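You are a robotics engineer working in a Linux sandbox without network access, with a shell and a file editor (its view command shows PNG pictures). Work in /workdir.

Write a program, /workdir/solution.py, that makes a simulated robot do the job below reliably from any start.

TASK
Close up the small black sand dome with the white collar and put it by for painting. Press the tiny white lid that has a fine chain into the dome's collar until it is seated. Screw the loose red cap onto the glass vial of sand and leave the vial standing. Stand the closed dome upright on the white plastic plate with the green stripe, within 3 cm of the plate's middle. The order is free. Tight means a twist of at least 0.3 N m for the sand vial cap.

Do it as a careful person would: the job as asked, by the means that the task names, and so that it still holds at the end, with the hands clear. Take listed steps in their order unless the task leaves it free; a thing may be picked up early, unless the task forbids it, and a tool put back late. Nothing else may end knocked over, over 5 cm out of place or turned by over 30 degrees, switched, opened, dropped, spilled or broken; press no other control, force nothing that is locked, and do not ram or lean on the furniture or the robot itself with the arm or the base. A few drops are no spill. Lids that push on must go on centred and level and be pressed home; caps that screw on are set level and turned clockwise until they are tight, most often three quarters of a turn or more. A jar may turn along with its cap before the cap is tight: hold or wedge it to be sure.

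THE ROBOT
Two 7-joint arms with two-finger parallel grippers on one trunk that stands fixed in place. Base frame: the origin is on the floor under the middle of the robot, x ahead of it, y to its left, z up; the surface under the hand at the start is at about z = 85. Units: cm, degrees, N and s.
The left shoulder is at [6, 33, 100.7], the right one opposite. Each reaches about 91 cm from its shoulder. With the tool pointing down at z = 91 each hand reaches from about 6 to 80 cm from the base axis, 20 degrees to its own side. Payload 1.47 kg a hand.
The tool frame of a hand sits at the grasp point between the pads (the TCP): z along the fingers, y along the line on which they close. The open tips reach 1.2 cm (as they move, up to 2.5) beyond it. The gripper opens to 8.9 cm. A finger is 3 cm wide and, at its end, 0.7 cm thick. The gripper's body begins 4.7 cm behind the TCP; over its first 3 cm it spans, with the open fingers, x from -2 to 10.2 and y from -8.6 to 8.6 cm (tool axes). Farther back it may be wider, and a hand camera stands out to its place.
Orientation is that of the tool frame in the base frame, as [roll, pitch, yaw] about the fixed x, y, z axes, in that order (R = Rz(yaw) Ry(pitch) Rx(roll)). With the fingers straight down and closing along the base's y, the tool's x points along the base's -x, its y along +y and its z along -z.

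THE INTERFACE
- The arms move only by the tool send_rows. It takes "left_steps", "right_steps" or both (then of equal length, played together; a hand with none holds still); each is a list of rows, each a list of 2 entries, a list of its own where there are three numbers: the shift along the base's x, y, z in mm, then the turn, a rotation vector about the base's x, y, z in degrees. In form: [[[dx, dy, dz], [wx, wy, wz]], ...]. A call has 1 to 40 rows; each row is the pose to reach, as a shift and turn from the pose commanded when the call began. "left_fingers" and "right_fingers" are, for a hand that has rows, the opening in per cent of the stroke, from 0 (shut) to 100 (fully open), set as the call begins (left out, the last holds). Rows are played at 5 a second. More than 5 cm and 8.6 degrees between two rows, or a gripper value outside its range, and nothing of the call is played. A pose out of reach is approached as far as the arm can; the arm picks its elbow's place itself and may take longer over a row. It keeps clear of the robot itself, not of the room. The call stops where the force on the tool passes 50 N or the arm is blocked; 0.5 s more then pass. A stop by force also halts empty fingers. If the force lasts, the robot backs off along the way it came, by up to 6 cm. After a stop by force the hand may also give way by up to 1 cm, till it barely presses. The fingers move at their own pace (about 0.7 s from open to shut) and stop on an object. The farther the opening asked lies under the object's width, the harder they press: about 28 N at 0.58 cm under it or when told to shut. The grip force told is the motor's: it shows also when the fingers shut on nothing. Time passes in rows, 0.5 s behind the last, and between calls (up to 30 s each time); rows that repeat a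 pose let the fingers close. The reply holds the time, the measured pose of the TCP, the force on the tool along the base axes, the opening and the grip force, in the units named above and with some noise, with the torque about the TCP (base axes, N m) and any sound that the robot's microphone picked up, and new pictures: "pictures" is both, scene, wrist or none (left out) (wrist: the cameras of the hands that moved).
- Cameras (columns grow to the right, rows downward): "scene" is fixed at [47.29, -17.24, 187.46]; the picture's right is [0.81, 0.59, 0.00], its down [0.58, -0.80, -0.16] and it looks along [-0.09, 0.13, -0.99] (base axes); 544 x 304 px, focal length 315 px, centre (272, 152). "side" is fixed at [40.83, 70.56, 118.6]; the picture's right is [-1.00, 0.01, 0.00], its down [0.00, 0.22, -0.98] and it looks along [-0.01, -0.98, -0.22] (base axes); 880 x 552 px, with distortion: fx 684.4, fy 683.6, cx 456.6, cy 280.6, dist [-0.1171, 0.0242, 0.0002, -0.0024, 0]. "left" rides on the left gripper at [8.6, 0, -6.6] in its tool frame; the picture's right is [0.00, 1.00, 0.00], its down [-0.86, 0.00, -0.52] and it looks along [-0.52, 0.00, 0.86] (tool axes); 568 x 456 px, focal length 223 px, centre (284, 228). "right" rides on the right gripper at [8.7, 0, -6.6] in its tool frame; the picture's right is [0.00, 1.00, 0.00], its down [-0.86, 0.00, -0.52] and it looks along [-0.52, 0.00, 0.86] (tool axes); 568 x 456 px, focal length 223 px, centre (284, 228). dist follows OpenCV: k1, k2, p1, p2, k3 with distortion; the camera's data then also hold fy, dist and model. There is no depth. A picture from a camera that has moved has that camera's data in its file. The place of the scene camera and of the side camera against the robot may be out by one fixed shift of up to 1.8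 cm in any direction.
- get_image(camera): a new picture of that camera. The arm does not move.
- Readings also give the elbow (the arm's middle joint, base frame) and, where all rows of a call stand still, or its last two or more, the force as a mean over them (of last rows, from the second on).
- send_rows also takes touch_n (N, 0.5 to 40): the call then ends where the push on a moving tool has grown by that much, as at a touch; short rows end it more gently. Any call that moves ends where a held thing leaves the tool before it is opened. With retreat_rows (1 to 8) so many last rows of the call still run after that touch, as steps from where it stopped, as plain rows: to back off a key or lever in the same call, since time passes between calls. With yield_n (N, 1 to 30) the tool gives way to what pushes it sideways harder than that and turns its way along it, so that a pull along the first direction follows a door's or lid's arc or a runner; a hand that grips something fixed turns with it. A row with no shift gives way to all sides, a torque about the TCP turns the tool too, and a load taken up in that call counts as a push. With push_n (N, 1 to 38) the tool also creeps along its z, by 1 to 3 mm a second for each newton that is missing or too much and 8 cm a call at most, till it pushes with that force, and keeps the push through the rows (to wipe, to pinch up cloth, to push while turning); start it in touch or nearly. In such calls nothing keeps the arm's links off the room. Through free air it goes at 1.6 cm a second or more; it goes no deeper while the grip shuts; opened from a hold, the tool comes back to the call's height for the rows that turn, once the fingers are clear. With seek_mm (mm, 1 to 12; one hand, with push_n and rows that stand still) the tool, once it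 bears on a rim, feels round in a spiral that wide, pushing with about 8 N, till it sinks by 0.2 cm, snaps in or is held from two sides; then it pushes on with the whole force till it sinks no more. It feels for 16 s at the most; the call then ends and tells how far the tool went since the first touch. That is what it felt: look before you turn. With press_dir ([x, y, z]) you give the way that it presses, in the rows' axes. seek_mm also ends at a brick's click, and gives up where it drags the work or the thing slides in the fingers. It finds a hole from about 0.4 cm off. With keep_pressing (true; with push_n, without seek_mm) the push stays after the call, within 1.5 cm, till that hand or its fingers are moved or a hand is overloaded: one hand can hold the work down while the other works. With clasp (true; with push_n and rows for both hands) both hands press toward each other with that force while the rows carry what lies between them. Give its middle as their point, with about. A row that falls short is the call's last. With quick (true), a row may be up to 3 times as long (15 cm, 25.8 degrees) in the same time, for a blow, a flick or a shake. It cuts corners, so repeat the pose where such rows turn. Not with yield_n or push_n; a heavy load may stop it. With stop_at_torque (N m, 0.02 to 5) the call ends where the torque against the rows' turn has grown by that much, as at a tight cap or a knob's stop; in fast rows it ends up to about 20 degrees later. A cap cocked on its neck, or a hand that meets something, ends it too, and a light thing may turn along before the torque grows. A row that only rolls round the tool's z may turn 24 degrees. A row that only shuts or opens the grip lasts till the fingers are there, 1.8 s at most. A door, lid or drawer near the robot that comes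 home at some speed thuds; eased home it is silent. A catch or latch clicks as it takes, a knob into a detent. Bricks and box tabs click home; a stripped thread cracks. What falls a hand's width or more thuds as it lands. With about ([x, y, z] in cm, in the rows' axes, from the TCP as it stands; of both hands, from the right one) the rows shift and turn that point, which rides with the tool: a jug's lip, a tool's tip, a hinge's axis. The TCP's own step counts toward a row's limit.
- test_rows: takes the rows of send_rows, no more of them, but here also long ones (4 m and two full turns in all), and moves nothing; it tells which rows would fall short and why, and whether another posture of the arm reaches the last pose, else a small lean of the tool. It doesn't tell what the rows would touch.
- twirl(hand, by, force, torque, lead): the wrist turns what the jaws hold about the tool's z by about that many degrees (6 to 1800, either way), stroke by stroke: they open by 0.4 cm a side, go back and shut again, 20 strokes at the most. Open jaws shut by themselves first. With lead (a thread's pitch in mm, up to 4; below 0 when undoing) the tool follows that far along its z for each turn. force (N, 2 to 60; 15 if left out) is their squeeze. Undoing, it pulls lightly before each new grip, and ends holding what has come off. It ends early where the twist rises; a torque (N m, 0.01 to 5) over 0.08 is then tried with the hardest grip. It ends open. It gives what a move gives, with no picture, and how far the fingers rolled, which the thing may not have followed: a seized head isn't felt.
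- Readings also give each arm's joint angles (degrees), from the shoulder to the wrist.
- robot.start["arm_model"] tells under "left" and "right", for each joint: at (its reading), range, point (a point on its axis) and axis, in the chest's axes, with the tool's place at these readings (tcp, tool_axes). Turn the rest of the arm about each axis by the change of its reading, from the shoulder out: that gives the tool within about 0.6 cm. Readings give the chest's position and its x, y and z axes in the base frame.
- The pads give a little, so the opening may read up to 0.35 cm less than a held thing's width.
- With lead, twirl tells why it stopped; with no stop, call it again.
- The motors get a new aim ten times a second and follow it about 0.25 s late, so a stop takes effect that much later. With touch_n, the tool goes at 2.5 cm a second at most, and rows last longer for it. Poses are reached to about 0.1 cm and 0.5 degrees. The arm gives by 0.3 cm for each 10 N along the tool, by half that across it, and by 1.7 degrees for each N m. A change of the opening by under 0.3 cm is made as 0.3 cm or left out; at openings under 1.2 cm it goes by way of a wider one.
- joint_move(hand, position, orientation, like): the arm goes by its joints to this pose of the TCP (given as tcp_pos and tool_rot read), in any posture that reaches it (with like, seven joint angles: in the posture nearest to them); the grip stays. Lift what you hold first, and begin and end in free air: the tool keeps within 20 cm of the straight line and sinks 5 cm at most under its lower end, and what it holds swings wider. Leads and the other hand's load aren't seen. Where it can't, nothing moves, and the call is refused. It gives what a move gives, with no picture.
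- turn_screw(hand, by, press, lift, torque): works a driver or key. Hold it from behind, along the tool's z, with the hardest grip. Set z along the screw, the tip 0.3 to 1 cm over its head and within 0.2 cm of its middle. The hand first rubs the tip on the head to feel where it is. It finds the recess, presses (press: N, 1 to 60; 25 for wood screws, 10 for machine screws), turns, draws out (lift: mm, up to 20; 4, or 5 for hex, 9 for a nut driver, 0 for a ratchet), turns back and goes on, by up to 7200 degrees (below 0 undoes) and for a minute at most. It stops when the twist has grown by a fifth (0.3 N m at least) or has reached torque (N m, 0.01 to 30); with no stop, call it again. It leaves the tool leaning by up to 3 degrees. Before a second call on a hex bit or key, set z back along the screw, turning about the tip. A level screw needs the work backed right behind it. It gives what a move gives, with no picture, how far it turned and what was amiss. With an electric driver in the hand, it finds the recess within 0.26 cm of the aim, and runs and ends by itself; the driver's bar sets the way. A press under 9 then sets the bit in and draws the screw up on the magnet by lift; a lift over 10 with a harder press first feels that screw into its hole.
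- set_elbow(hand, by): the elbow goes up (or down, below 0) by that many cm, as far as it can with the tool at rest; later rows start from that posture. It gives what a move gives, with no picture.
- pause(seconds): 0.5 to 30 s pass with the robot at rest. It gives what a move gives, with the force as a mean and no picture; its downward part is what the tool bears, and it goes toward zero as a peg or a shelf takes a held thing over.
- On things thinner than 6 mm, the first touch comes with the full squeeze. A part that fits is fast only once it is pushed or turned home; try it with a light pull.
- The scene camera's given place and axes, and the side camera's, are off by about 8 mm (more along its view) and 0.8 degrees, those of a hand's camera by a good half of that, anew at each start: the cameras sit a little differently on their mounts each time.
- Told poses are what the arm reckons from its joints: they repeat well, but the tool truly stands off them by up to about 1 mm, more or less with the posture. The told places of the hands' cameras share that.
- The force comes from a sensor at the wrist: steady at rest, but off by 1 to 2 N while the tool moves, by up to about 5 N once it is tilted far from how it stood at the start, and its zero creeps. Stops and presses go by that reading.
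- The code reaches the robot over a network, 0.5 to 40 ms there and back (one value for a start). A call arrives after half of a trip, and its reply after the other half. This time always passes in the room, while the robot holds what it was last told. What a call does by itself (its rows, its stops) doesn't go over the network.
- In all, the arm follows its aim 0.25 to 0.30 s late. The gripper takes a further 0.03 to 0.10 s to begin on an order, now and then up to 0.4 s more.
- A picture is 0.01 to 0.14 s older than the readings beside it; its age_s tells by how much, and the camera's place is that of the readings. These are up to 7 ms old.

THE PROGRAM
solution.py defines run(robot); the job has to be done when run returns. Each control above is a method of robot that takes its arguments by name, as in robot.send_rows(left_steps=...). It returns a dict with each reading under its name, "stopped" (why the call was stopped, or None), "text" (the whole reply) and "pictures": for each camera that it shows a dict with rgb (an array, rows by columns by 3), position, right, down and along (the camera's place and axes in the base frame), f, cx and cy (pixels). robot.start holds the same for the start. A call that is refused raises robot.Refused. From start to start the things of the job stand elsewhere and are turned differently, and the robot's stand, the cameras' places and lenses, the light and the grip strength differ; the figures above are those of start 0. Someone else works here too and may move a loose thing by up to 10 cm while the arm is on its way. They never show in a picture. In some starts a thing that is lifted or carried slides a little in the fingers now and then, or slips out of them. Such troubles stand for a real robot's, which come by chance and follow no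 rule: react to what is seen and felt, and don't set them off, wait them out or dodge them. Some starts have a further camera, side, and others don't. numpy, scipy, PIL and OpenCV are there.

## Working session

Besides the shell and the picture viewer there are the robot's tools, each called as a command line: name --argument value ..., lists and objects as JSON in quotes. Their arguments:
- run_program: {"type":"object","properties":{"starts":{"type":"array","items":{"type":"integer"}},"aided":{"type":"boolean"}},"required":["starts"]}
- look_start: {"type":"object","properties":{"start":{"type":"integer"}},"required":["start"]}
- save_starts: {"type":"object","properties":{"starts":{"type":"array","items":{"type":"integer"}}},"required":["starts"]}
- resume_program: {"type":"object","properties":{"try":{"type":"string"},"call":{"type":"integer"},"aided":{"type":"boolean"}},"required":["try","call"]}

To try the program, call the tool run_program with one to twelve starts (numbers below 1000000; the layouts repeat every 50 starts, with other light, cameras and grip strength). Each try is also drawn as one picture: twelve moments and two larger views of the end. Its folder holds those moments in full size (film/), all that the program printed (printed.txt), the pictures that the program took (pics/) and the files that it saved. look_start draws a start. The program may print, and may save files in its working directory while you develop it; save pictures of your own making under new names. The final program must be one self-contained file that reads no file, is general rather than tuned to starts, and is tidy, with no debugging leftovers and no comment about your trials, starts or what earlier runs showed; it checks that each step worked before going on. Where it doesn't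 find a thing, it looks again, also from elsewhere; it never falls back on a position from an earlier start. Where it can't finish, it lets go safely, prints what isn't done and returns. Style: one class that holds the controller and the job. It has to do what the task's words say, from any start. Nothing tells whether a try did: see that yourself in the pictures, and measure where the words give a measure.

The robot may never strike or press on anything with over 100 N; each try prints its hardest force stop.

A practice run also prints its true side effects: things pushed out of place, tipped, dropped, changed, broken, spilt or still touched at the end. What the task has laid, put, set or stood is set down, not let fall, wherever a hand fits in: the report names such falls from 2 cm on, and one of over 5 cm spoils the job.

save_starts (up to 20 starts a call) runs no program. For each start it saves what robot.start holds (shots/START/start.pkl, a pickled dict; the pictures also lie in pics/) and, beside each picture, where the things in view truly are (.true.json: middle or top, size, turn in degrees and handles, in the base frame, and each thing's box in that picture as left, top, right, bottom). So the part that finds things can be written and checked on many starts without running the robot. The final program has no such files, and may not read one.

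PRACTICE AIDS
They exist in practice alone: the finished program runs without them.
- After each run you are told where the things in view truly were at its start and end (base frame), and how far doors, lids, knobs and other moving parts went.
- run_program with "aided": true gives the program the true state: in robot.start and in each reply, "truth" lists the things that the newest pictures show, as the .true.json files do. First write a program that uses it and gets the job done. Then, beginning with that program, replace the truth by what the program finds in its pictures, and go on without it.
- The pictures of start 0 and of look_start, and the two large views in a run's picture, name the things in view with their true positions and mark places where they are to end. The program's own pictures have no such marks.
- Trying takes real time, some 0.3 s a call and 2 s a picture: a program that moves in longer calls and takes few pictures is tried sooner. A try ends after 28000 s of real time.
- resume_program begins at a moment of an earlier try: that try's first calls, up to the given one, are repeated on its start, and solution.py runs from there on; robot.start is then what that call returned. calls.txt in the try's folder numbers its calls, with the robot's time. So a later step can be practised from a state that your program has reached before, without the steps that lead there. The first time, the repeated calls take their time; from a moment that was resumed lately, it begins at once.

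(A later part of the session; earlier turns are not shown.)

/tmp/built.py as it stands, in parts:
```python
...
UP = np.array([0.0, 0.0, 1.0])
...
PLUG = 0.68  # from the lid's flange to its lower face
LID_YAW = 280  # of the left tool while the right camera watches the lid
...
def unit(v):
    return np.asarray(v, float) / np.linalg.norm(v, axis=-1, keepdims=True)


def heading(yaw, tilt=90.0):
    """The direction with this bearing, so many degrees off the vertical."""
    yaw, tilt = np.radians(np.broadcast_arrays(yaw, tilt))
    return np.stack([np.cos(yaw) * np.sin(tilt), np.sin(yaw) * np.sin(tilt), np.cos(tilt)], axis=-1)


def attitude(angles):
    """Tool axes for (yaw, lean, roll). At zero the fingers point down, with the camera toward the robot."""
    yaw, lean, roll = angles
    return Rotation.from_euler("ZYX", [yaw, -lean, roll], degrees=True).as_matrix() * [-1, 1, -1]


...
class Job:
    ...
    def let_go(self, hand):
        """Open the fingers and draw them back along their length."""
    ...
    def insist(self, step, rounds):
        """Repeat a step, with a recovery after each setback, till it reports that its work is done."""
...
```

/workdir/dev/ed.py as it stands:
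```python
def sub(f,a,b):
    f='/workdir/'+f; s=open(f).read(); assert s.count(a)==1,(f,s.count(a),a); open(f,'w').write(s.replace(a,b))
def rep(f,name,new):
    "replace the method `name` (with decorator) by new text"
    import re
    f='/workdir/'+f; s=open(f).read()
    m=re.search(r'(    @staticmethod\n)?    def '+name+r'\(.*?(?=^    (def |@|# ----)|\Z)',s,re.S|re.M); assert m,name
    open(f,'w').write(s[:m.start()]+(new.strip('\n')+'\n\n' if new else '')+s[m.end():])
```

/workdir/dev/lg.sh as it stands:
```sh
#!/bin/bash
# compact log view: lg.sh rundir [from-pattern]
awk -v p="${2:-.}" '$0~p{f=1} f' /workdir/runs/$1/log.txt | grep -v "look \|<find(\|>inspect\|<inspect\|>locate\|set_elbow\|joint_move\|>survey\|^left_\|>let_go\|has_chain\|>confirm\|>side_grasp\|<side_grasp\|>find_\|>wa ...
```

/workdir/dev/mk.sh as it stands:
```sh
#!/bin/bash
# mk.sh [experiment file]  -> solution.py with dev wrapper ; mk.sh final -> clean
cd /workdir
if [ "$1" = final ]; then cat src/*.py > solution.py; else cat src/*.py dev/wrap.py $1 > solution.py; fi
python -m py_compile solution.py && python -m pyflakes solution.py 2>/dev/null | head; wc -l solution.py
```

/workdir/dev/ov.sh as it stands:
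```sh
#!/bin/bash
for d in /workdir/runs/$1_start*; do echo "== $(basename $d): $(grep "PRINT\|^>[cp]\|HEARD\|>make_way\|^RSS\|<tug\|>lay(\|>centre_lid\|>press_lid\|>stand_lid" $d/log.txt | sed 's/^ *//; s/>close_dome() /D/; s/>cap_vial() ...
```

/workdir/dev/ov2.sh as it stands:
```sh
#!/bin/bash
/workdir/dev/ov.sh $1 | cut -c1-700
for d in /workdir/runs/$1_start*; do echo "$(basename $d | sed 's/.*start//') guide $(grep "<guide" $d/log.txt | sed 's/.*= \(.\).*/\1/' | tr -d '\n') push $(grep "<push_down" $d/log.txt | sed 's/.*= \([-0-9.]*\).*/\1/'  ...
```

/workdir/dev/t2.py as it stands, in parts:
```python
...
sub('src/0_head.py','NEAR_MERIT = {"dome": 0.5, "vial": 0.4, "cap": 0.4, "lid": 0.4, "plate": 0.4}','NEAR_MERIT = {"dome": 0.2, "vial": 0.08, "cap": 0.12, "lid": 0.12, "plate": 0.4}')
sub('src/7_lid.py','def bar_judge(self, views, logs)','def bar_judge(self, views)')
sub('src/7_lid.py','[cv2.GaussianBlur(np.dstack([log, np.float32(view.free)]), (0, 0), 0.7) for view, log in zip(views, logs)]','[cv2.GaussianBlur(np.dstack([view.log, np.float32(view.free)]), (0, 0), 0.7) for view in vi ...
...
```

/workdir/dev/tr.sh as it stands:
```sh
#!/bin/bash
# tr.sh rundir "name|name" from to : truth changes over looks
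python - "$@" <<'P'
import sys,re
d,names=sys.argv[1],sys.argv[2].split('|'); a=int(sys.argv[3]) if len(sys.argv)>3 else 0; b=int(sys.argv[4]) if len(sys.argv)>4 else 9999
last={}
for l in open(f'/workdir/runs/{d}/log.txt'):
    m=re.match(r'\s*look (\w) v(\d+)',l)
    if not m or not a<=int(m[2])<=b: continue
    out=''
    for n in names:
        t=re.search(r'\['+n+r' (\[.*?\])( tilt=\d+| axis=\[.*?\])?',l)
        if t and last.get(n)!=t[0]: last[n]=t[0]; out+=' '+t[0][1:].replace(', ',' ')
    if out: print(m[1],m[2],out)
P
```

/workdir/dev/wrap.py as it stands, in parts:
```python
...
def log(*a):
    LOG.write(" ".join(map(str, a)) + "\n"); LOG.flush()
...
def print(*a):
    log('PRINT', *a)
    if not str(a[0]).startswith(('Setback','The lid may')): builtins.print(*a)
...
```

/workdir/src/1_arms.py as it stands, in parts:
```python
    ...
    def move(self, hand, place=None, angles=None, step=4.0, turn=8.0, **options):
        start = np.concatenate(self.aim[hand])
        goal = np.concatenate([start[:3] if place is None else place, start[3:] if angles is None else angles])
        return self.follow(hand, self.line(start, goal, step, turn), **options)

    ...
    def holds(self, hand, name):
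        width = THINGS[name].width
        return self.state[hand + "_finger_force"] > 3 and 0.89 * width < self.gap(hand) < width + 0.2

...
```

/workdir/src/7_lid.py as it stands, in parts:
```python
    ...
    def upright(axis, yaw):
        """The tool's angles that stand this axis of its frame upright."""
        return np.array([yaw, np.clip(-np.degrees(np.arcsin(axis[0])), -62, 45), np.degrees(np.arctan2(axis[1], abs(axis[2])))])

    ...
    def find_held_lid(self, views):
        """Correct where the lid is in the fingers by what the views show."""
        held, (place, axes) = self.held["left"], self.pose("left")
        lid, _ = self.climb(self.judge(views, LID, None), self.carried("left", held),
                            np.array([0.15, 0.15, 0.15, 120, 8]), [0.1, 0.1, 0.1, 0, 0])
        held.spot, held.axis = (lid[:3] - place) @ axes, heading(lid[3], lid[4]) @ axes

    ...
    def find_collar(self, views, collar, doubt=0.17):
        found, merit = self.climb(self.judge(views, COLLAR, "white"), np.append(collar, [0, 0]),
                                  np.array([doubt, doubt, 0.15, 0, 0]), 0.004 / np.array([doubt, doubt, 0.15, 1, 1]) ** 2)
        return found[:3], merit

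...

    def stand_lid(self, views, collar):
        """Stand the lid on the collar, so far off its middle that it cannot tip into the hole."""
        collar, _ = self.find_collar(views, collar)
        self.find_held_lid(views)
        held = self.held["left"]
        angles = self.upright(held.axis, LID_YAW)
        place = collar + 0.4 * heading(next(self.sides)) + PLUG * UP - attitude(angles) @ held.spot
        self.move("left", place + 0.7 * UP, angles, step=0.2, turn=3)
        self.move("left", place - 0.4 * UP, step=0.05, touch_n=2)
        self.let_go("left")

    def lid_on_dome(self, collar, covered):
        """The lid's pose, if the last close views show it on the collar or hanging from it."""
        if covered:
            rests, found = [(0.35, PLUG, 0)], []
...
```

```bash
cd /workdir; cat > dev/st.py <<'EOF'
import glob,re,sys,numpy as np
for d in sorted(glob.glob(f'/workdir/runs/{sys.argv[1]}_start*')):
    try: L=open(d+'/log.txt').read().split('\n')
    except: continue
    for i,l in enumerate(L):
        if '>stand_lid' in l:
            c0=np.array(re.findall(r'\[(.*?)\]',l)[0].split(),float)
            rest=L[i:i+60]; mv=[x for x in rest if 'mv l' in x and 'stop' in x or 'let_go' in x]; lo=[x for x in rest if '<lid_on_dome' in x]; co=[x for x in rest if '<locate' in x]; cl=[x for x in rest[:4] if 'climb' in x]
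            if not lo or 'None' in lo[0]: continue
            f=lambda x: np.array(re.findall(r'\[(.*?)\]',x)[0].replace(',',' ').split(),float)
            lid,c=f(lo[0])[:3],f(co[0])[:3]; a=re.findall(r'\[(.*?)\]',mv[0])
            o=(lid-c)[:2]
            print(d[14:],'off %.2f dir %4.0f'%(np.linalg.norm(o),np.degrees(np.arctan2(o[1],o[0]))%360),'moved',(c-c0)[:2].round(2),'ang',' '.join(a[1].split()[1:]) if a else '-','tilt',f(cl[0])[3:].round() if cl else '', 'z %.2f'%(lid[2]-c0[2]))
EOF
python dev/st.py "05[0-48]"
```

```text
050_start68 off 0.42 dir  114 moved [ 0.44 -0.02] ang 10. -15. tilt [145.   4.] z 0.71
050_start69 off 0.46 dir  116 moved [0.59 0.14] ang 10. -13. tilt [-204.    7.] z 0.74
050_start72 off 0.37 dir  134 moved [-0.08 -0.08] ang 14. -15. tilt [-163.    7.] z 0.75
050_start73 off 0.38 dir  119 moved [ 0.35 -0.18] ang 9. -14. tilt [135.   5.] z 0.73
050_start74 off 0.45 dir  117 moved [ 0.47 -0.04] ang 13. -10. tilt [165.   2.] z 0.71
050_start75 off 0.35 dir   87 moved [-0.16 -0.25] ang 13. -15. tilt [358.  -4.] z 0.73
050_start76 off 0.41 dir   82 moved [-0.06  0.02] ang 17. -15. tilt [214.   7.] z 0.74
050_start77 off 0.47 dir  119 moved [ 0.33 -0.32] ang 15. -11. tilt [-308.   -2.] z 0.72
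050_start77 off 0.10 dir  270 moved [-0.04 -0.02] ang -12. -2. tilt [111.  12.] z 0.66
053_start100 off 0.39 dir  113 moved [-0.07 -0.03] ang 12. -14. tilt [167.   5.] z 0.74
053_start100 off 0.31 dir  205 moved [-0.1   0.18] ang 24. 21. tilt [139. -31.] z 0.78
053_start101 off 0.45 dir  107 moved [-0.13 -0.25] ang -2. -17. tilt [116.  16.] z 0.70
053_start102 off 0.35 dir  102 moved [-0.07 -0.01] ang 12. -15. tilt [-85.  -1.] z 0.76
053_start103 off 0.33 dir   85 moved [-0.05 -0.09] ang 15. -8. tilt [180.  -6.] z 0.76
053_start104 off 0.41 dir  104 moved [-0.01  0.02] ang 19. 12. tilt [168. -14.] z 0.70
053_start106 off 0.42 dir   98 moved [-0.23  0.08] ang 15. -17. tilt [-520.    7.] z 0.69
053_start78 off 0.36 dir  104 moved [0.05 0.02] ang 13. -16. tilt [-170.    8.] z 0.71
053_start79 off 0.43 dir   95 moved [-0.33 -0.06] ang 8. -19. tilt [-44. -10.] z 0.71
054_start105 off 0.36 dir   76 moved [ 0.4  -0.03] ang 15. -11. tilt [83. -1.] z 0.76
054_start107 off 0.49 dir  110 moved [0.56 0.2 ] ang 10. -15. tilt [43.  6.] z 0.70
054_start108 off 0.40 dir  117 moved [ 0.4  -0.25] ang 10. -10. tilt [134.   4.] z 0.71
054_start109 off 0.30 dir  104 moved [ 0.11 -0.04] ang 17. -6. tilt [254.   4.] z 0.79
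054_start110 off 0.35 dir  103 moved [-0.07  0.08] ang 12. 1. tilt [-160.  -11.] z 0.74
054_start111 off 0.47 dir  115 moved [0.47 0.27] ang 9. -14. tilt [151.   8.] z 0.66
054_start111 off 0.09 dir   69 moved [-0.01 -0.01] ang 15. -2. tilt [-85.  15.] z 0.63
054_start111 off 0.03 dir  270 moved [-0.1  -0.24] ang -1. -16. tilt [187.  16.] z 0.66
054_start111 off 0.04 dir   63 moved [-0.04  0.07] ang 22. 8. tilt [118. -23.] z 0.66
054_start78 off 0.23 dir   88 moved [ 0.09 -0.05] ang 15. -13. tilt [46. -2.] z 0.74
054_start79 off 0.40 dir  120 moved [-0.52 -0.1 ] ang 3. -14. tilt [276. -10.] z 0.69
058_start109 off 0.43 dir  109 moved [ 0.11 -0.06] ang 14. 1. tilt [26.  1.] z 0.72
058_start111 off 0.11 dir  304 moved [0.   0.11] ang 11. 16. tilt [108.   1.] z 0.70
058_start112 off 0.09 dir  108 moved [0.04 0.11] ang 18. -1. tilt [-93.   4.] z 0.76
058_start112 off 0.06 dir   31 moved [0.03 0.17] ang 19. -1. tilt [-80.  18.] z 0.61
058_start112 off 0.04 dir   76 moved [-0.1   0.07] ang -20. 9. tilt [78. 23.] z 0.60
058_start112 off 0.00 dir    0 moved [-0.11 -0.07] ang 29. -6. tilt [ 90. -30.] z 0.45
058_start113 off 0.38 dir  115 moved [ 0.06 -0.38] ang 15. -12. tilt [256.   2.] z 0.77
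058_start114 off 0.48 dir   89 moved [-0.15 -0.17] ang 17. -13. tilt [-137.    6.] z 0.73
058_start115 off 0.17 dir  100 moved [ 0.02 -0.1 ] ang 6. -20. tilt [121.   7.] z 0.77
058_start116 off 0.32 dir   97 moved [ 0.01 -0.06] ang 18. -11. tilt [230.   7.] z 0.77
058_start117 off 0.05 dir  270 moved [ 0.15 -0.07] ang 15. -18. tilt [19. -7.] z 0.58
```

```bash
cd /workdir; dev/tr.sh 058_start112 "dome|lid" 214 440 | cut -c1-100; dev/lg.sh 058_start112 "close_dome.. #213" 150 | grep -v "choose\|dome_hind\|watch_posts\|shows\|push_down\|unwind\|g 0.0\|<close\|align" | grep -v "climb (\[[-0-9. ]*\],0.[0-9]*)$\|^ *>thread" | head -60; grep -A1 ">stand_lid" runs/058_start112/log.txt | grep climb;  grep -A3 ">find_held" runs/058_start112/log.txt | grep climb
```

```text
l 216  dome [36.5 23.2 87.2] tilt=0 lid [36.4 23.3 89.8] tilt=15
l 241  dome [36.8 23.6 87.2] tilt=0 lid [36.8 23.6 89.6] tilt=25
l 256  dome [36.7 23.7 87.2] tilt=0 lid [36.8 23.6 89.6] tilt=26
l 280  dome [37.3 23.4 87.2] tilt=0 lid [37.3 23.4 89.6] tilt=23
r 295  dome [37.3 23.5 87.2] tilt=0 lid [37.3 23.5 91.0] tilt=25
r 301  lid [37.3 23.5 91.1] tilt=25
l 310  lid [37.4 23.6 89.7] tilt=26
l 334  dome [37.4 23.4 87.2] tilt=0 lid [37.5 23.5 89.6] tilt=26
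l 336  lid [37.5 23.5 89.6] tilt=27
l 338  lid [37.5 23.5 89.6] tilt=26
l 340  lid [37.5 23.5 89.6] tilt=27
r 349  dome [37.3 23.5 87.2] tilt=0 lid [37.4 23.5 91.1] tilt=27
l 363  lid [37.4 23.6 89.7] tilt=30
l 387  dome [37.5 23.2 87.2] tilt=0 lid [37.5 23.3 89.6] tilt=30
r 403  dome [37.3 23.2 87.2] tilt=0 lid [37.5 23.4 91.1] tilt=30
l 417  lid [37.3 23.2 89.3] tilt=0
l 433  dome [37.4 23.1 87.2] tilt=0 lid [37.4 23.2 89.2] tilt=0
>close_dome() #213 t=606
 <locate = [36.48 23.29 89.46]
 <lid_on_dome = [36.45 23.38 90.11 73.44 0. ]
 >press_lid([36.48 23.29 89.35]) #223 t=626
>close_dome() #239 t=671
 <locate = [36.78 23.7 89.45]
 <lid_on_dome = [36.81 23.63 89.95 330.22 0. ]
 >pick(left,lid,[36.81 23.63 89.9],dome..) #247 t=688
 mv l #250 [36.8, 23.65, 92.42] [220. -0. 0.] F [0.0, -0.5, 0.7] Tz 0.0 g 1.93 0.1 
 mv l #251 [36.82, 23.65, 92.01] [220. -0. 0.] F [-0.3, -0.2, 0.4] Tz 0.01 g 1.93 0.1 
 holds lid False 1.24 16.5
 !pick Setback('the fingers missed the lid') #252
 !close_dome Setback('the fingers missed the lid') #252
PRINT Setback: the fingers missed the lid
>recover() #252 t=705
>close_dome() #254 t=709
 <locate = [36.77 23.73 89.47]
 <lid_on_dome = [36.81 23.68 89.97 246.04 0. ]
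 >press_lid([36.77 23.73 89.35]) #262 t=725
>close_dome() #278 t=769
 <locate = [37.28 23.48 89.47]
 <lid_on_dome = [37.3 23.43 89.94 290.75 0. ]
 >pick(left,lid,[37.3 23.43 89.9],dome..) #287 t=788
 mv l #289 [37.29, 23.43, 92.48] [160. -0. 0.] F [-0.4, -0.5, 0.3] Tz 0.0 g 1.93 0.0 
 mv l #290 [37.3, 23.45, 92.04] [160. -0. 0.] F [-0.6, -0.4, 0.4] Tz 0.0 g 1.93 0.0 
 holds lid True 1.32 16.7
 >stand_lid((<v299>,<v301>,<v302>),[37.28 23.48 89.35]) #302 t=821
 mv l #304 [37.22, 24.7, 92.35] [280. 19. -1.] F [-0.6, -0.8, 0.5] Tz 0.03 g 1.24 15.1 stop 
>close_dome() #306 t=831
 <locate = [37.31 23.65 89.47]
 <lid_on_dome = [37.36 23.68 89.96 96.2 0. ]
 >press_lid([37.31 23.65 89.35]) #316 t=851
>close_dome() #332 t=896
 <locate = [37.44 23.52 89.46]
 <lid_on_dome = [37.48 23.53 89.94 120.6 0. ]
 >pick(left,lid,[37.48 23.53 89.9],dome..) #340 t=913
 mv l #343 [37.46, 23.56, 92.43] [220. -0. 0.] F [-0.4, -0.6, 0.3] Tz 0.01 g 1.96 0.0 
 mv l #344 [37.44, 23.54, 92.07] [220. -0. 0.] F [-0.4, -0.7, 0.5] Tz 0.0 g 1.96 0.2 
 holds lid True 1.44 17.7
 >stand_lid((<v353>,<v355>,<v356>),[37.44 23.52 89.35]) #356 t=945
 mv l #358 [36.78, 22.44, 92.5] [280. -20. 9.] F [-0.4, 0.7, 1.2] Tz 0.0 g 1.4 16.2 stop 
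>close_dome() #360 t=954
 <locate = [37.34 23.59 89.46]
 <lid_on_dome = [37.35 23.63 89.95 28.12 0. ]
 >press_lid([37.34 23.59 89.35]) #369 t=973
>close_dome() #385 t=1018
 <locate = [37.46 23.33 89.48]
 <lid_on_dome = [37.49 23.39 89.96 31.07 0. ]
 >pick(left,lid,[37.49 23.39 89.9],dome..) #394 t=1036
 mv l #396 [37.44, 23.35, 92.42] [100. -0. 0.] F [-0.2, -0.6, 0.7] Tz 0.01 g 1.93 0.1 
 mv l #397 [37.45, 23.36, 92.0] [100. -0. 0.] F [-0.4, -0.4, 0.6] Tz 0.01 g 1.93 0.0 
 holds lid True 1.4 17.9
 >stand_lid((<v407>,<v409>,<v410>),[37.46 23.33 89.35]) #410 t=1070
 mv l #412 [37.67, 24.14, 92.25] [280. 29. -6.] F [-0.7, -0.9, 1.7] Tz 0.05 g 1.4 17.8 stop 
>close_dome() #414 t=1081
 <locate = [37.35 23.26 89.37]
 <lid_on_dome = [37.35 23.26 89.8 268.97 0. ]
 >press_lid([37.35 23.26 89.35]) #423 t=1100
 HEARD snap
>close_dome() #431 t=1125
        climb ([ 36.37  23.31  91.34 -92.56   3.92],0.45)
        climb ([ 37.23  23.4   91.28 -80.24  18.33],0.28)
        climb ([37.54 23.65 91.29 77.68 23.15],0.31)
        climb ([ 37.6   23.46  91.33  89.84 -29.66],0.31)
```

```bash
cd /workdir/dev; cat > t.py <<'EOF'
from ed import *
rep('src/7_lid.py','stand_lid','''
    def stand_lid(self, views, collar):
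        """Stand the lid on the collar, too far off its middle to tip in, and toward where the fingers hang lowest."""
        collar, _ = self.find_collar(views, collar)
        self.find_held_lid(views)
        held = self.held["left"]
        angles = self.upright(held.axis, LID_YAW)
        place = collar + PLUG * UP - attitude(angles) @ held.spot
        aside = 0.48 * unit(0.04 * heading(next(self.sides)) - attitude(angles)[:, 2] * [1, 1, 0])
        self.move("left", place + aside / 2 + 0.7 * UP, angles, step=0.2, turn=3)
        self.move("left", place + aside + 0.25 * UP, step=0.08)
        self.move("left", place + aside - 0.4 * UP, step=0.05, touch_n=2)
        self.let_go("left")
''')
sub('src/1_arms.py','0.89 * width','0.85 * width')
EOF
python t.py; cat > e28.py <<'EOF'

def main(J):
    J.insist(J.take_stock, 3); J.insist(J.close_dome, 14); J.insist(J.stand_clear, 2)
EOF
cd ..; dev/mk.sh dev/e28.py
```

```text
1409 solution.py
```

run_program --starts '[111,112,115,117,118,119,120,121]' --aided true

```text
start 111: the program ran to its end; ended at 513 s after 207 calls; force stops 0; side effects: none; picture: runs/059_start111/film.png
truly, at the start (base frame, cm): sand dome middle [39.6, -3.4, 87.2], turned 10.0 degrees; sand vial middle [47.6, -8.1, 88.3], turned -149.0 degrees; styrene plate middle [36.7, -29.1, 85.2], turned 84.0 degrees; sand vial cap middle [51.0, -23.0, 85.5], turned -90.0 degrees; brass wire offcut middle [56.0, -3.5, 85.2], turned -88.0 degrees; fine paint brush middle [59.9, -27.3, 85.3], turned 82.0 degrees; pin vice middle [56.7, -15.3, 85.4], turned 84.0 degrees; ruled memo pad middle [64.7, 13.5, 85.2], turned -128.0 degrees; needle file middle [56.7, 33.5, 85.1], turned -86.0 degrees; red marking pen middle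 [63.7, 22.6, 85.3], turned 136.0 degrees; steam dome middle [69.4, 10.6, 89.4], turned -124.0 degrees; soft dusting brush middle [64.5, -29.0, 85.5], turned 96.0 degrees; sanding block middle [61.0, -45.0, 86.5], turned -82.0 degrees; chained dome lid middle [68.6, 16.3, 86.0], turned 19.0 degrees; glue cap middle [72.2, 18.7, 92.0], turned -78.0 degrees; small parts bag middle [67.4, 21.4, 85.2]
truly, at the end (base frame, cm): sand dome middle [46.8, -2.4, 87.2], turned 4.0 degrees; sand vial middle [47.6, -8.1, 88.3], turned -149.0 degrees; styrene plate middle [36.7, -29.1, 85.2], turned 84.0 degrees; sand vial cap middle [51.0, -23.0, 85.5], turned -90.0 degrees; needle file middle [56.7, 33.5, 85.1], turned -86.0 degrees; lid blank middle [58.0, 44.0, 85.5], turned -90.0 degrees; sanding block middle [61.0, -45.0, 86.5], turned -82.0 degrees; lid blank middle [59.5, 48.5, 85.5], turned -90.0 degrees; raw lid casting middle [58.0, 53.5, 85.7], turned -90.0 degrees; fine paint brush middle [59.9, -27.3, 85.3], turned 82.0 degrees; silicone lid mould middle [63.0, 35.0, 86.6], turned -90.0 degrees; raw lid casting middle [59.5, 57.5, 85.7], turned -90.0 degrees; part-a bottle cap middle [71.5, 45.0, 95.8], turned -80.0 degrees; soft dusting brush middle [64.5, -29.0, 85.5], turned 96.0 degrees; pin vice middle [56.7, -15.3, 85.4], turned 84.0 degrees; mixing cup middle [61.0, 62.5, 87.4], turned -90.0 degrees
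truly, parts that move: parts box lid turns from 0 (shut) to 105 (open) degrees: -0 at the start, -0 to -0 on the way, -0 at the end; smokebox door turns from 0 (shut) to 100 (open) degrees: 0 at the start, 0 to 0 on the way, 0 at the end; leading wheels turns from 0 (shut) to 360 (open) degrees: -0 at the start, -0 to -0 on the way, -0 at the end; lid chain toggle turns from 0 (shut) to 110 (open) degrees: -9.2 at the start, -32.7 to 13.2 on the way, -7 at the end; first lid chain link turns from 0 (shut) to 110 (open) degrees: -43.1 at the start, -61.8 to -43.1 on the way, -43.1 at the end

start 112: the program ran to its end; ended at 407 s after 155 calls; force stops 0; side effects: none; picture: runs/059_start112/film.png
truly, at the start (base frame, cm): sand dome middle [38.4, 14.4, 87.2], turned 119.0 degrees; sand vial middle [43.5, 1.6, 88.3], turned 83.0 degrees; styrene plate middle [36.2, -10.4, 85.2], turned -174.0 degrees; sand vial cap middle [51.0, -13.0, 85.5], turned -90.0 degrees; pin vice middle [56.7, -5.3, 85.4], turned 84.0 degrees; fine paint brush middle [59.9, -17.3, 85.3], turned 82.0 degrees; brass wire offcut middle [56.0, 6.5, 85.2], turned -88.0 degrees; soft dusting brush middle [64.5, -19.0, 85.5], turned 96.0 degrees; engine black jar lid middle [70.0, -8.0, 88.8], turned -90.0 degrees; sanding block middle [61.0, -35.0, 86.5], turned -82.0 degrees; ruled memo pad middle [64.7, 23.5, 85.2], turned -128.0 degrees; steam dome middle [69.4, 20.6, 89.4], turned -124.0 degrees; engine black paint jar middle [70.0, -8.0, 87.0], turned -90.0 degrees; red marking pen middle [63.7, 32.6, 85.3], turned 136.0 degrees; lid chain toggle middle [66.9, 25.4, 85.6], turned to -9.2 degrees (shut 0.0, open 110.0); needle file middle [56.7, 43.5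, 85.1], turned -86.0 degrees
truly, at the end (base frame, cm): sand dome middle [37.9, 14.6, 87.2], turned 121.0 degrees; sand vial middle [43.5, 1.6, 88.3], turned 83.0 degrees; styrene plate middle [36.2, -10.4, 85.2], turned -174.0 degrees; chained dome lid middle [37.9, 14.6, 89.2], turned -115.0 degrees; needle file middle [56.7, 43.5, 85.1], turned -86.0 degrees; lid chain toggle middle [37.7, 14.4, 86.3], turned to -45.0 degrees (shut 0.0, open 110.0); sanding block middle [61.0, -35.0, 86.5], turned -82.0 degrees; silicone lid mould middle [63.0, 45.0, 86.6], turned -90.0 degrees; sand vial cap middle [51.0, -13.0, 85.5], turned -90.0 degrees; red marking pen middle [63.7, 32.6, 85.3], turned 136.0 degrees; bench rag middle [64.3, -52.3, 85.1], its own corners [[56.7, -44.6, 85.1], [57.8, -60.4, 85.2], [71.5, -59.7, 85.1], [70.4, -44.0, 85.1]], 100% lying open; fine paint brush middle [59.9, -17.3, 85.3], turned 82.0 degrees
truly, parts that move: lid chain toggle turns from 0 (shut) to 110 (open) degrees: -9.2 at the start, -45 to 23.9 on the way, -45 at the end; smokebox door turns from 0 (shut) to 100 (open) degrees: 0 at the start, 0 to 0 on the way, 0 at the end; near coupling rod turns from 0 (shut) to 360 (open) degrees: 0 at the start, 0 to 0 on the way, 0 at the end; first driving wheels turns from 0 (shut) to 360 (open) degrees: -0 at the start, -0 to -0 on the way, -0 at the end; parts box lid turns from 0 (shut) to 105 (open) degrees: -0 at the start, -0 to -0 on the way, -0 at the end; second lid chain link turns from 0 (shut) to 110 (open) degrees: 0.2 at the start, -0 to 0.2 on the way, -0 at the end; first lid chain link turns from 0 (shut) to 110 (open) degrees: -47.7 at the start, -50.1 to -47.7 on the way, -47.8 at the end

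start 115: the program ran to its end; ended at 387 s after 146 calls; force stops 0; side effects: none; picture: runs/059_start115/film.png
truly, at the start (base frame, cm): sand dome middle [45.1, -0.7, 87.2], turned -54.0 degrees; sand vial middle [54.5, -1.6, 88.3], turned 179.0 degrees; styrene plate middle [42.5, -34.1, 85.2], turned -8.0 degrees; sand vial cap middle [56.0, -18.0, 85.5], turned -90.0 degrees; fine paint brush middle [64.9, -22.4, 85.3], turned 82.0 degrees; pin vice middle [61.7, -10.3, 85.4], turned 84.0 degrees; sanding block middle [66.0, -40.0, 86.5], turned -82.0 degrees; soft dusting brush middle [69.5, -24.0, 85.5], turned 96.0 degrees; ruled memo pad middle [69.7, 18.5, 85.2], turned -128.0 degrees; steam dome middle [74.4, 15.6, 89.4], turned -124.0 degrees; engine black jar lid middle [75.0, -13.0, 88.8], turned -90.0 degrees; red marking pen middle [68.7, 27.6, 85.3], turned 136.0 degrees; needle file middle [61.7, 38.5, 85.1], turned -86.0 degrees; engine black paint jar middle [75.0, -13.0, 87.0], turned -90.0 degrees; chained dome lid middle [73.6, 21.3, 86.0], turned 19.0 degrees
truly, at the end (base frame, cm): sand dome middle [44.6, -0.4, 87.2], turned -52.0 degrees; sand vial middle [54.5, -1.6, 88.3], turned 179.0 degrees; styrene plate middle [42.5, -34.1, 85.2], turned -8.0 degrees; needle file middle [61.7, 38.5, 85.1], turned -86.0 degrees; lid blank middle [63.0, 49.0, 85.5], turned -90.0 degrees; sand vial cap middle [56.0, -18.0, 85.5], turned -90.0 degrees; sanding block middle [66.0, -40.0, 86.5], turned -82.0 degrees; lid blank middle [64.5, 53.5, 85.5], turned -90.0 degrees; silicone lid mould middle [68.0, 40.0, 86.6], turned -90.0 degrees
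truly, parts that move: lid chain toggle turns from 0 (shut) to 110 (open) degrees: -9.2 at the start, -42.8 to 18.8 on the way, -42.8 at the end; locomotive bell turns from 0 (shut) to 50 (open) degrees: 0 at the start, 0 to 0 on the way, 0 at the end; smokebox door turns from 0 (shut) to 100 (open) degrees: 0 at the start, 0 to 0 on the way, 0 at the end; parts box lid turns from 0 (shut) to 105 (open) degrees: -0 at the start, -0 to -0 on the way, -0 at the end

start 117: the program ran to its end; ended at 402 s after 157 calls; force stops 0; side effects: none; picture: runs/059_start117/film.png
truly, at the start (base frame, cm): sand dome middle [44.7, 7.1, 87.2], turned -101.0 degrees; sand vial middle [58.1, 7.2, 88.3], turned 52.0 degrees; styrene plate middle [43.6, -17.9, 85.2], turned 31.0 degrees; sand vial cap middle [56.0, -23.0, 85.5], turned -90.0 degrees; pin vice middle [61.7, -15.3, 85.4], turned 84.0 degrees; brass wire offcut middle [61.0, -3.5, 85.2], turned -88.0 degrees; fine paint brush middle [64.9, -27.4, 85.3], turned 82.0 degrees; soft dusting brush middle [69.5, -29.0, 85.5], turned 96.0 degrees; engine black jar lid middle [75.0, -18.0, 88.8], turned -90.0 degrees
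truly, at the end (base frame, cm): sand dome middle [44.3, 7.3, 87.2], turned -97.0 degrees; sand vial middle [58.1, 7.2, 88.3], turned 52.0 degrees; styrene plate middle [43.6, -17.9, 85.2], turned 31.0 degrees; sand vial cap middle [56.0, -23.0, 85.5], turned -90.0 degrees; needle file middle [61.7, 33.5, 85.1], turned -86.0 degrees; chained dome lid middle [44.3, 7.3, 89.2], turned -107.0 degrees; sanding block middle [66.0, -45.0, 86.5], turned -82.0 degrees; lid blank middle [64.5, 48.5, 85.5], turned -90.0 degrees; lid chain toggle middle [44.2, 7.1, 86.3], turned to -45.1 degrees (shut 0.0, open 110.0); fine paint brush middle [64.9, -27.4, 85.3], turned 82.0 degrees
truly, parts that move: lid chain toggle turns from 0 (shut) to 110 (open) degrees: -9.2 at the start, -45.1 to 20.5 on the way, -45.1 at the end; smokebox door turns from 0 (shut) to 100 (open) degrees: 0 at the start, 0 to 0 on the way, 0 at the end; locomotive bell turns from 0 (shut) to 50 (open) degrees: 0 at the start, 0 to 0 on the way, 0 at the end; leading wheels turns from 0 (shut) to 360 (open) degrees: -0 at the start, -0 to -0 on the way, -0 at the end; parts box lid turns from 0 (shut) to 105 (open) degrees: -0 at the start, -0 to -0 on the way, -0 at the end

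start 118: the program ran to its end; ended at 374 s after 138 calls; force stops 0; side effects: none; picture: runs/059_start118/film.png
truly, at the start (base frame, cm): sand dome middle [40.3, 7.2, 87.2], turned -152.0 degrees; sand vial middle [56.3, -30.1, 88.3], turned -57.0 degrees; styrene plate middle [43.5, -34.0, 85.2], turned -87.0 degrees; brass wire offcut middle [61.0, -3.5, 85.2], turned -88.0 degrees; sand vial cap middle [56.0, -23.0, 85.5], turned -90.0 degrees; pin vice middle [61.7, -15.3, 85.4], turned 84.0 degrees; ruled memo pad middle [69.7, 13.5, 85.2], turned -128.0 degrees; steam dome middle [74.4, 10.6, 89.4], turned -124.0 degrees; lid chain toggle middle [71.9, 15.4, 85.6], turned to -9.2 degrees (shut 0.0, open 110.0); red marking pen middle [68.7, 22.6, 85.3], turned 136.0 degrees; needle file middle [61.7, 33.5, 85.1], turned -86.0 degrees; chained dome lid middle [73.6, 16.3, 86.0], turned 19.0 degrees; fine paint brush middle [64.9, -27.4, 85.3], turned 82.0 degrees; small parts bag middle [72.4, 21.4, 85.2]; glue cap middle [77.2, 18.7, 92.0], turned -78.0 degrees
truly, at the end (base frame, cm): sand dome middle [39.9, 7.2, 87.2], turned -150.0 degrees; sand vial middle [56.3, -30.1, 88.3], turned -57.0 degrees; styrene plate middle [43.5, -34.0, 85.2], turned -87.0 degrees; sand vial cap middle [56.0, -23.0, 85.5], turned -90.0 degrees; chained dome lid middle [39.8, 7.1, 89.2], turned -119.0 degrees; needle file middle [61.7, 33.5, 85.1], turned -86.0 degrees; lid chain toggle middle [39.7, 7.0, 86.3], turned to -44.9 degrees (shut 0.0, open 110.0); sanding block middle [66.0, -45.0, 86.5], turned -82.0 degrees; fine paint brush middle [64.9, -27.4, 85.3], turned 82.0 degrees
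truly, parts that move: lid chain toggle turns from 0 (shut) to 110 (open) degrees: -9.2 at the start, -44.9 to 23 on the way, -44.9 at the end; leading wheels turns from 0 (shut) to 360 (open) degrees: -0 at the start, -0 to -0 on the way, -0 at the end; smokebox door turns from 0 (shut) to 100 (open) degrees: 0 at the start, 0 to 0 on the way, 0 at the end; parts box lid turns from 0 (shut) to 105 (open) degrees: -0 at the start, -0 to -0 on the way, -0 at the end; first lid chain link turns from 0 (shut) to 110 (open) degrees: -43.6 at the start, -45.9 to -43.5 on the way, -43.6 at the end

start 119: the program ran to its end; ended at 381 s after 144 calls; force stops 0; side effects: none; picture: runs/059_start119/film.png
truly, at the start (base frame, cm): sand dome middle [41.2, 9.4, 87.2], turned -169.0 degrees; sand vial middle [46.1, 17.9, 88.3], turned 99.0 degrees; styrene plate middle [42.3, -8.2, 85.2], turned -163.0 degrees; sand vial cap middle [51.0, -18.0, 85.5], turned -90.0 degrees; pin vice middle [56.7, -10.3, 85.4], turned 84.0 degrees; brass wire offcut middle [56.0, 1.5, 85.2], turned -88.0 degrees; fine paint brush middle [59.9, -22.3, 85.3], turned 82.0 degrees; engine black jar lid middle [70.0, -13.0, 88.8], turned -90.0 degrees; soft dusting brush middle [64.5, -24.0, 85.5], turned 96.0 degrees; engine black paint jar middle [70.0, -13.0, 87.0], turned -90.0 degrees; needle file middle [56.7, 38.5, 85.1], turned -86.0 degrees; red marking pen middle [63.7, 27.6, 85.3], turned 136.0 degrees; ruled memo pad middle [64.7, 18.5, 85.2], turned -128.0 degrees; steam dome middle [69.4, 15.6, 89.4], turned -124.0 degrees; chained dome lid middle [68.6, 21.3, 86.0], turned 19.0 degrees; silicone lid mould middle [63.0, 40.0, 86.6], turned -90.0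 degrees
truly, at the end (base frame, cm): sand dome middle [40.8, 9.5, 87.2], turned -177.0 degrees; sand vial middle [46.1, 17.9, 88.3], turned 99.0 degrees; styrene plate middle [42.3, -8.2, 85.2], turned -163.0 degrees; needle file middle [56.7, 38.5, 85.1], turned -86.0 degrees; lid blank middle [58.0, 49.0, 85.5], turned -90.0 degrees; sanding block middle [61.0, -40.0, 86.5], turned -82.0 degrees; chained dome lid middle [40.7, 9.5, 89.2], turned -121.0 degrees; sand vial cap middle [51.0, -18.0, 85.5], turned -90.0 degrees; silicone lid mould middle [63.0, 40.0, 86.6], turned -90.0 degrees; lid blank middle [59.5, 53.5, 85.5], turned -90.0 degrees; raw lid casting middle [58.0, 58.5, 85.7], turned -90.0 degrees; fine paint brush middle [59.9, -22.3, 85.3], turned 82.0 degrees; red marking pen middle [63.7, 27.6, 85.3], turned 136.0 degrees; part-a bottle cap middle [71.5, 50.0, 95.8], turned -80.0 degrees
truly, parts that move: parts box lid turns from 0 (shut) to 105 (open) degrees: -0 at the start, -0 to -0 on the way, -0 at the end; smokebox door turns from 0 (shut) to 100 (open) degrees: 0 at the start, 0 to 0 on the way, 0 at the end; first driving wheels turns from 0 (shut) to 360 (open) degrees: -0 at the start, -0 to -0 on the way, -0 at the end; leading wheels turns from 0 (shut) to 360 (open) degrees: -0 at the start, -0 to -0 on the way, -0 at the end; lid chain toggle turns from 0 (shut) to 110 (open) degrees: -9.2 at the start, -41 to 4.2 on the way, 1.5 at the end; first lid chain link turns from 0 (shut) to 110 (open) degrees: -43.4 at the start, -59 to -43.4 on the way, -43.5 at the end

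start 120: the program ran to its end; ended at 376 s after 140 calls; force stops 0; side effects: none; picture: runs/059_start120/film.png
truly, at the start (base frame, cm): sand dome middle [43.5, -0.6, 87.2], turned -80.0 degrees; sand vial middle [50.1, -30.8, 88.3], turned -161.0 degrees; styrene plate middle [39.8, -38.4, 85.2], turned 166.0 degrees; sand vial cap middle [51.0, -23.0, 85.5], turned -90.0 degrees; fine paint brush middle [59.9, -27.3, 85.3], turned 82.0 degrees; pin vice middle [56.7, -15.3, 85.4], turned 84.0 degrees; soft dusting brush middle [64.5, -29.0, 85.5], turned 96.0 degrees; sanding block middle [61.0, -45.0, 86.5], turned -82.0 degrees; brass wire offcut middle [56.0, -3.5, 85.2], turned -88.0 degrees; engine black jar lid middle [70.0, -18.0, 88.8], turned -90.0 degrees; steam dome middle [69.4, 10.6, 89.4], turned -124.0 degrees; ruled memo pad middle [64.7, 13.5, 85.2], turned -128.0 degrees; engine black paint jar middle [70.0, -18.0, 87.0], turned -90.0 degrees; lid chain toggle middle [66.9, 15.4, 85.6], turned to -9.2 degrees (shut 0.0, open 110.0); red marking pen middle [63.7, 22.6, 85.3], turned 136.0 degrees; glue cap middle [72.2, 18.7, 92.0], turned -78.0 degrees
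truly, at the end (base frame, cm): sand dome middle [43.0, -0.4, 87.2], turned -85.0 degrees; sand vial middle [50.1, -30.8, 88.3], turned -161.0 degrees; styrene plate middle [39.8, -38.4, 85.2], turned 166.0 degrees; sand vial cap middle [51.0, -23.0, 85.5], turned -90.0 degrees; needle file middle [56.7, 33.5, 85.1], turned -86.0 degrees; sanding block middle [61.0, -45.0, 86.5], turned -82.0 degrees; fine paint brush middle [59.9, -27.3, 85.3], turned 82.0 degrees; silicone lid mould middle [63.0, 35.0, 86.6], turned -90.0 degrees; soft dusting brush middle [64.5, -29.0, 85.5], turned 96.0 degrees; pin vice middle [56.7, -15.3, 85.4], turned 84.0 degrees; mixing cup middle [61.0, 62.5, 87.4], turned -90.0 degrees
truly, parts that move: lid chain toggle turns from 0 (shut) to 110 (open) degrees: -9.2 at the start, -31.3 to 13.7 on the way, 0.5 at the end; parts box lid turns from 0 (shut) to 105 (open) degrees: -0 at the start, -0 to -0 on the way, -0 at the end; smokebox door turns from 0 (shut) to 100 (open) degrees: 0 at the start, 0 to 0 on the way, 0 at the end; locomotive bell turns from 0 (shut) to 50 (open) degrees: 0 at the start, 0 to 0 on the way, 0 at the end; leading wheels turns from 0 (shut) to 360 (open) degrees: -0 at the start, -0 to -0 on the way, -0 at the end; first lid chain link turns from 0 (shut) to 110 (open) degrees: -45.1 at the start, -62.8 to -45.1 on the way, -45.3 at the end

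start 121: the program ran to its end; ended at 375 s after 137 calls; force stops 0; side effects: none; picture: runs/059_start121/film.png
truly, at the start (base frame, cm): sand dome middle [44.2, 6.0, 87.2], turned -97.0 degrees; sand vial middle [51.4, -17.8, 88.3], turned 148.0 degrees; styrene plate middle [34.9, -20.3, 85.2], turned 62.0 degrees; brass wire offcut middle [56.0, 6.5, 85.2], turned -88.0 degrees; sand vial cap middle [51.0, -13.0, 85.5], turned -90.0 degrees; ruled memo pad middle [64.7, 23.5, 85.2], turned -128.0 degrees; pin vice middle [56.7, -5.3, 85.4], turned 84.0 degrees; steam dome middle [69.4, 20.6, 89.4], turned -124.0 degrees; fine paint brush middle [60.0, -17.3, 85.3], turned 82.0 degrees; red marking pen middle [63.7, 32.6, 85.3], turned 136.0 degrees; sanding block middle [61.0, -35.0, 86.5], turned -82.0 degrees; needle file middle [56.7, 43.5, 85.1], turned -86.0 degrees; glue cap middle [72.2, 28.7, 92.0], turned -78.0 degrees; soft dusting brush middle [64.5, -19.0, 85.5], turned 96.0 degrees
truly, at the end (base frame, cm): sand dome middle [44.0, 6.2, 87.2], turned -91.0 degrees; sand vial middle [51.4, -17.8, 88.3], turned 148.0 degrees; styrene plate middle [34.9, -20.3, 85.2], turned 62.0 degrees; needle file middle [56.7, 43.5, 85.1], turned -86.0 degrees; sanding block middle [61.0, -35.0, 86.5], turned -82.0 degrees; lid blank middle [58.0, 54.0, 85.5], turned -90.0 degrees; silicone lid mould middle [63.0, 45.0, 86.6], turned -90.0 degrees; sand vial cap middle [51.0, -13.0, 85.5], turned -90.0 degrees; red marking pen middle [63.7, 32.6, 85.3], turned 136.0 degrees; lid blank middle [59.5, 58.5, 85.5], turned -90.0 degrees; chained dome lid middle [44.0, 6.1, 89.2], turned -123.0 degrees; bench rag middle [64.3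, -52.2, 85.1], its own corners [[56.7, -44.6, 85.1], [57.8, -60.3, 85.2], [71.6, -59.7, 85.1], [70.4, -44.0, 85.1]], 100% lying open; raw lid casting middle [58.0, 63.5, 85.7], turned -90.0 degrees; fine paint brush middle [60.0, -17.3, 85.3], turned 82.0 degrees
truly, parts that move: locomotive bell turns from 0 (shut) to 50 (open) degrees: 0 at the start, 0 to 0 on the way, 0 at the end; smokebox door turns from 0 (shut) to 100 (open) degrees: 0 at the start, 0 to 0 on the way, 0 at the end; lid chain toggle turns from 0 (shut) to 110 (open) degrees: -9.2 at the start, -42.1 to 12.5 on the way, -42.1 at the end; parts box lid turns from 0 (shut) to 105 (open) degrees: -0 at the start, -0 to -0 on the way, -0 at the end
```

```bash
cd /workdir; dev/ov2.sh 059 | cut -c1-330; python dev/st.py 059
```

```text
== 059_start111: D#24 tugT stand D#96 press D#121 stand D#149 centre D#180 press HEARD snap D#196 RSS 298 CPU 83.852183341 
== 059_start112: D#26 tugT stand D#89 centre D#127 press HEARD snap D#143 RSS 298 CPU 77.623331448 
== 059_start115: D#26 tugT stand D#87 centre D#119 press HEARD snap D#135 RSS 298 CPU 74.482345167 
== 059_start117: D#26 tugT stand D#92 centre D#130 press HEARD snap D#146 RSS 299 CPU 72.671593508 
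== 059_start118: D#24 tugT stand D#85 centre D#111 press HEARD snap D#127 RSS 298 CPU 72.523226365 
== 059_start119: D#26 tugT stand D#92 centre D#118 press HEARD snap D#134 RSS 299 CPU 76.28103714 
== 059_start120: D#24 tugT stand D#87 centre D#113 press HEARD snap D#129 RSS 298 CPU 74.531644472 
== 059_start121: D#24 tugT stand D#84 centre D#110 press HEARD snap D#126 RSS 298 CPU 74.831040326 
111 guide FTT push 0.07 1.08 1.10 1.13 1.12 0.63 0.66  rim 89.37  T 85.02 lid [46.8 -2.4 89.2] tilt=0 cap [51.0 -23.0 85.5] tilt=0
112 guide FFTT push -0.01 0.68 0.68  rim 89.34  T 85.0 lid [37.9 14.6 89.2] tilt=0 cap [51.0 -13.0 85.5] tilt=0
115 guide FTT push -0.02 0.66 0.66  rim 89.32  T 84.99 lid [44.7 -0.5 89.2] tilt=0 cap [56.0 -18.0 85.5] tilt=0
117 guide FFTT push -0.03 0.66 0.68  rim 89.34  T 85.04 lid [44.3 7.3 89.2] tilt=0 cap [56.0 -23.0 85.5] tilt=0
118 guide TT push -0.03 0.64 0.64  rim 89.39  T 85.06 lid [39.8 7.1 89.2] tilt=0 cap [56.0 -23.0 85.5] tilt=0
119 guide TT push -0.02 0.64 0.63  rim 89.39  T 85.08 lid [40.7 9.5 89.2] tilt=0 cap [51.0 -18.0 85.5] tilt=0
120 guide TT push -0.04 0.66 0.66  rim 89.33  T 84.99 lid [43.0 -0.5 89.2] tilt=0 cap [51.0 -23.0 85.5] tilt=0
121 guide TT push -0.01 0.65 0.67  rim 89.41  T 85.08 lid [44.0 6.1 89.2] tilt=0 cap [51.0 -13.0 85.5] tilt=0
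059_start111 off 0.09 dir   77 moved [-0.07  0.25] ang 15. -15. tilt [124.  -2.] z 0.74
059_start111 off 0.46 dir  171 moved [-0.23  0.12] ang 14. 25. tilt [159. -29.] z 0.75
059_start112 off 0.47 dir   43 moved [-0.02  0.  ] ang 10. -16. tilt [-18.  -7.] z 0.71
059_start115 off 0.50 dir   49 moved [-0.1  -0.07] ang 14. -15. tilt [71. -1.] z 0.72
059_start117 off 0.40 dir   50 moved [0.03 0.03] ang 14. -13. tilt [-162.    2.] z 0.78
059_start118 off 0.42 dir   55 moved [-0.04  0.  ] ang 14. -14. tilt [434.  -1.] z 0.71
059_start119 off 0.41 dir   72 moved [-0.01 -0.07] ang 16. -11. tilt [-275.   -3.] z 0.74
059_start120 off 0.49 dir   59 moved [-0.06 -0.13] ang 15. -13. tilt [-86.   1.] z 0.75
059_start121 off 0.48 dir   45 moved [ 0.16 -0.03] ang 10. -14. tilt [146.   4.] z 0.72
```

```bash
cd /workdir; dev/tr.sh 059_start111 "dome|lid" 40 130 | cut -c1-100; dev/lg.sh 059_start111 ">thread_lid" 150 | grep -v "choose\|dome_hind\|watch_posts\|shows\|unwind\|<close" | head -36;  for s in 112 115 117; do dev/lg.sh 059_start$s ">centre_lid" 150 | grep "mv l\|<guide" | head -24 | awk '/mv l/{printf "%s/%s ", $6, $13} /guide/{print $3}'; done
```

```text
l 40  dome [47.2 -2.9 87.2] tilt=0 lid [68.6 16.3 86.0] tilt=76
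r 73  lid [47.2 -2.9 94.3] tilt=3
r 80  lid [47.4 -2.7 91.0] tilt=3
r 82  dome [47.3 -2.9 87.2] tilt=1 lid [47.4 -2.7 91.6] tilt=3
r 84  dome [47.2 -2.9 87.3] tilt=5
r 86  dome [47.2 -2.9 87.4] tilt=5 lid [47.4 -2.7 91.8] tilt=3
r 88  dome [47.2 -2.7 87.2] tilt=0 lid [47.4 -2.7 91.1] tilt=3
l 99  dome [47.1 -2.7 87.2] tilt=0 lid [47.3 -2.6 89.8] tilt=33
l 123  dome [47.4 -2.8 87.2] tilt=0 lid [47.4 -2.9 89.6] tilt=29
 >thread_lid([47.2 -3. 89.37]) #68 t=197
 >align((<v75>,<v73>,<v76>),[47.2 -3. 89.37]) #76 t=219
 climb ([47.21 -2.98 89.44],0.68)
 climb ([47.29 -2.71 89.22],0.72)
 climb ([47.02 -2.71 89.19],0.73)
 climb ([47.22 -3.01 89.37],0.69)
 <align = [47.2 -3. 89.37]
 <find_bar = ([46.98 -3.12 91.44],[0.91 0.33 -0.26])
 >tug([47.67 -1.37 93.82],[47.2 -3. 89.37]) #78 t=236
 <tug = True
 >stand_lid((<v88>,<v90>,<v91>),[47.2 -3. 89.37]) #91 t=250
 climb ([47.34 -2.78 91.35 123.82 -1.58],0.50)
 mv l #94 [47.73, -0.77, 91.64] [280. 15. -15.] F [0.0, 0.4, 0.7] Tz 0.03 g 1.41 16.2 stop 
>close_dome() #96 t=260
 <locate = [47.13 -2.75 89.45]
 <lid_on_dome = [47.15 -2.66 90.11 74.52 0. ]
 >press_lid([47.13 -2.75 89.37]) #105 t=278
 >push_down([47.13 -2.75 89.37],12) #105 t=278
 mv l #107 [47.02, -2.75, 93.36] [139. 0. 0.] F [0.3, -0.1, -0.3] Tz 0.01 g 0.0 20.4 
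 mv l #108 [47.1, -2.82, 92.88] [139. -1. 0.] F [-0.1, -0.1, 1.3] Tz 0.02 g 0.0 19.9 stop 
 <push_down = 1.08
 >push_down([47.13 -2.75 89.37],20) #109 t=292
 mv l #111 [47.09, -2.7, 93.35] [139. 0. 0.] F [0.1, -0.1, -0.3] Tz 0.02 g 0.0 20.2 
 mv l #112 [47.3, -3.01, 92.9] [139. -1. -0.] F [-0.2, 0.2, 1.8] Tz 0.02 g 0.0 20.1 stop 
 <push_down = 1.10
 >push_down([47.13 -2.75 89.37],30) #113 t=303
 mv l #115 [47.19, -2.67, 93.29] [139. 0. 0.] F [-0.1, -0.1, -0.5] Tz 0.02 g 0.0 20.1 
 mv l #116 [47.41, -3.37, 92.93] [139. -2. 0.] F [-0.5, 0.1, 2.0] Tz 0.01 g 0.0 20.3 stop 
 <push_down = 1.13
 >push_down([47.13 -2.75 89.37],2) #117 t=315
 mv l #119 [47.16, -2.71, 93.32] [139. 0. 0.] F [-0.1, -0.1, -0.3] Tz 0.02 g 0.0 20.3 
 mv l #120 [47.22, -2.76, 92.92] [139. 0. 0.] F [-0.2, -0.3, 0.4] Tz 0.01 g 0.0 19.8 stop 
 <push_down = 1.12
>close_dome() #121 t=323
 <locate = [47.38 -2.85 89.47]
 <lid_on_dome = [47.35 -2.91 90. 292.6 0. ]
92.55]/0.2] 92.16]/0.4] 92.64]/0.2] 92.31]/0.4] 92.21]/0.4] 92.13]/0.5] 92.05]/1.2] False
92.68]/0.1] 92.33]/0.0] 92.21]/0.1] 92.14]/0.1] 92.11]/2.6] False
92.71]/0.0] 92.35]/0.3] 92.27]/0.6] 92.05]/0.3] 92.05]/0.2] True
92.02]/0.0] 92.05]/0.0] 92.05]/-0.1] 92.0]/0.0] 92.55]/0.0] 92.2]/0.0] 92.66]/-0.4] 92.37]/-0.2] 92.25]/-0.2] 92.15]/-0.2] 92.1]/0.8] False
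92.7]/-0.4] 92.34]/0.0] 92.23]/-0.1] 92.15]/0.3] 92.03]/0.1] True
92.03]/-0.1] 92.04]/-0.5] 92.09]/-0.3] 92.04]/-0.3] 91.95]/-0.2] True
93.36]/-0.1] 92.41]/1.5] 93.31]/-0.4] 92.41]/0.5] 92.59]/-0.3] 92.24]/0.0] 92.76]/-0.2] 92.43]/-0.2] 92.33]/0.1] 92.22]/0.1] 92.17]/1.0] False
92.71]/0.2] 92.38]/0.3] 92.29]/0.1] 92.2]/0.6] 92.2]/2.6] False
92.76]/-0.3] 92.44]/0.0] 92.33]/-0.2] 92.23]/0.0] 92.12]/-0.1] True
92.13]/-0.2] 92.14]/-0.4] 92.17]/0.0] 92.11]/-0.2] 
```

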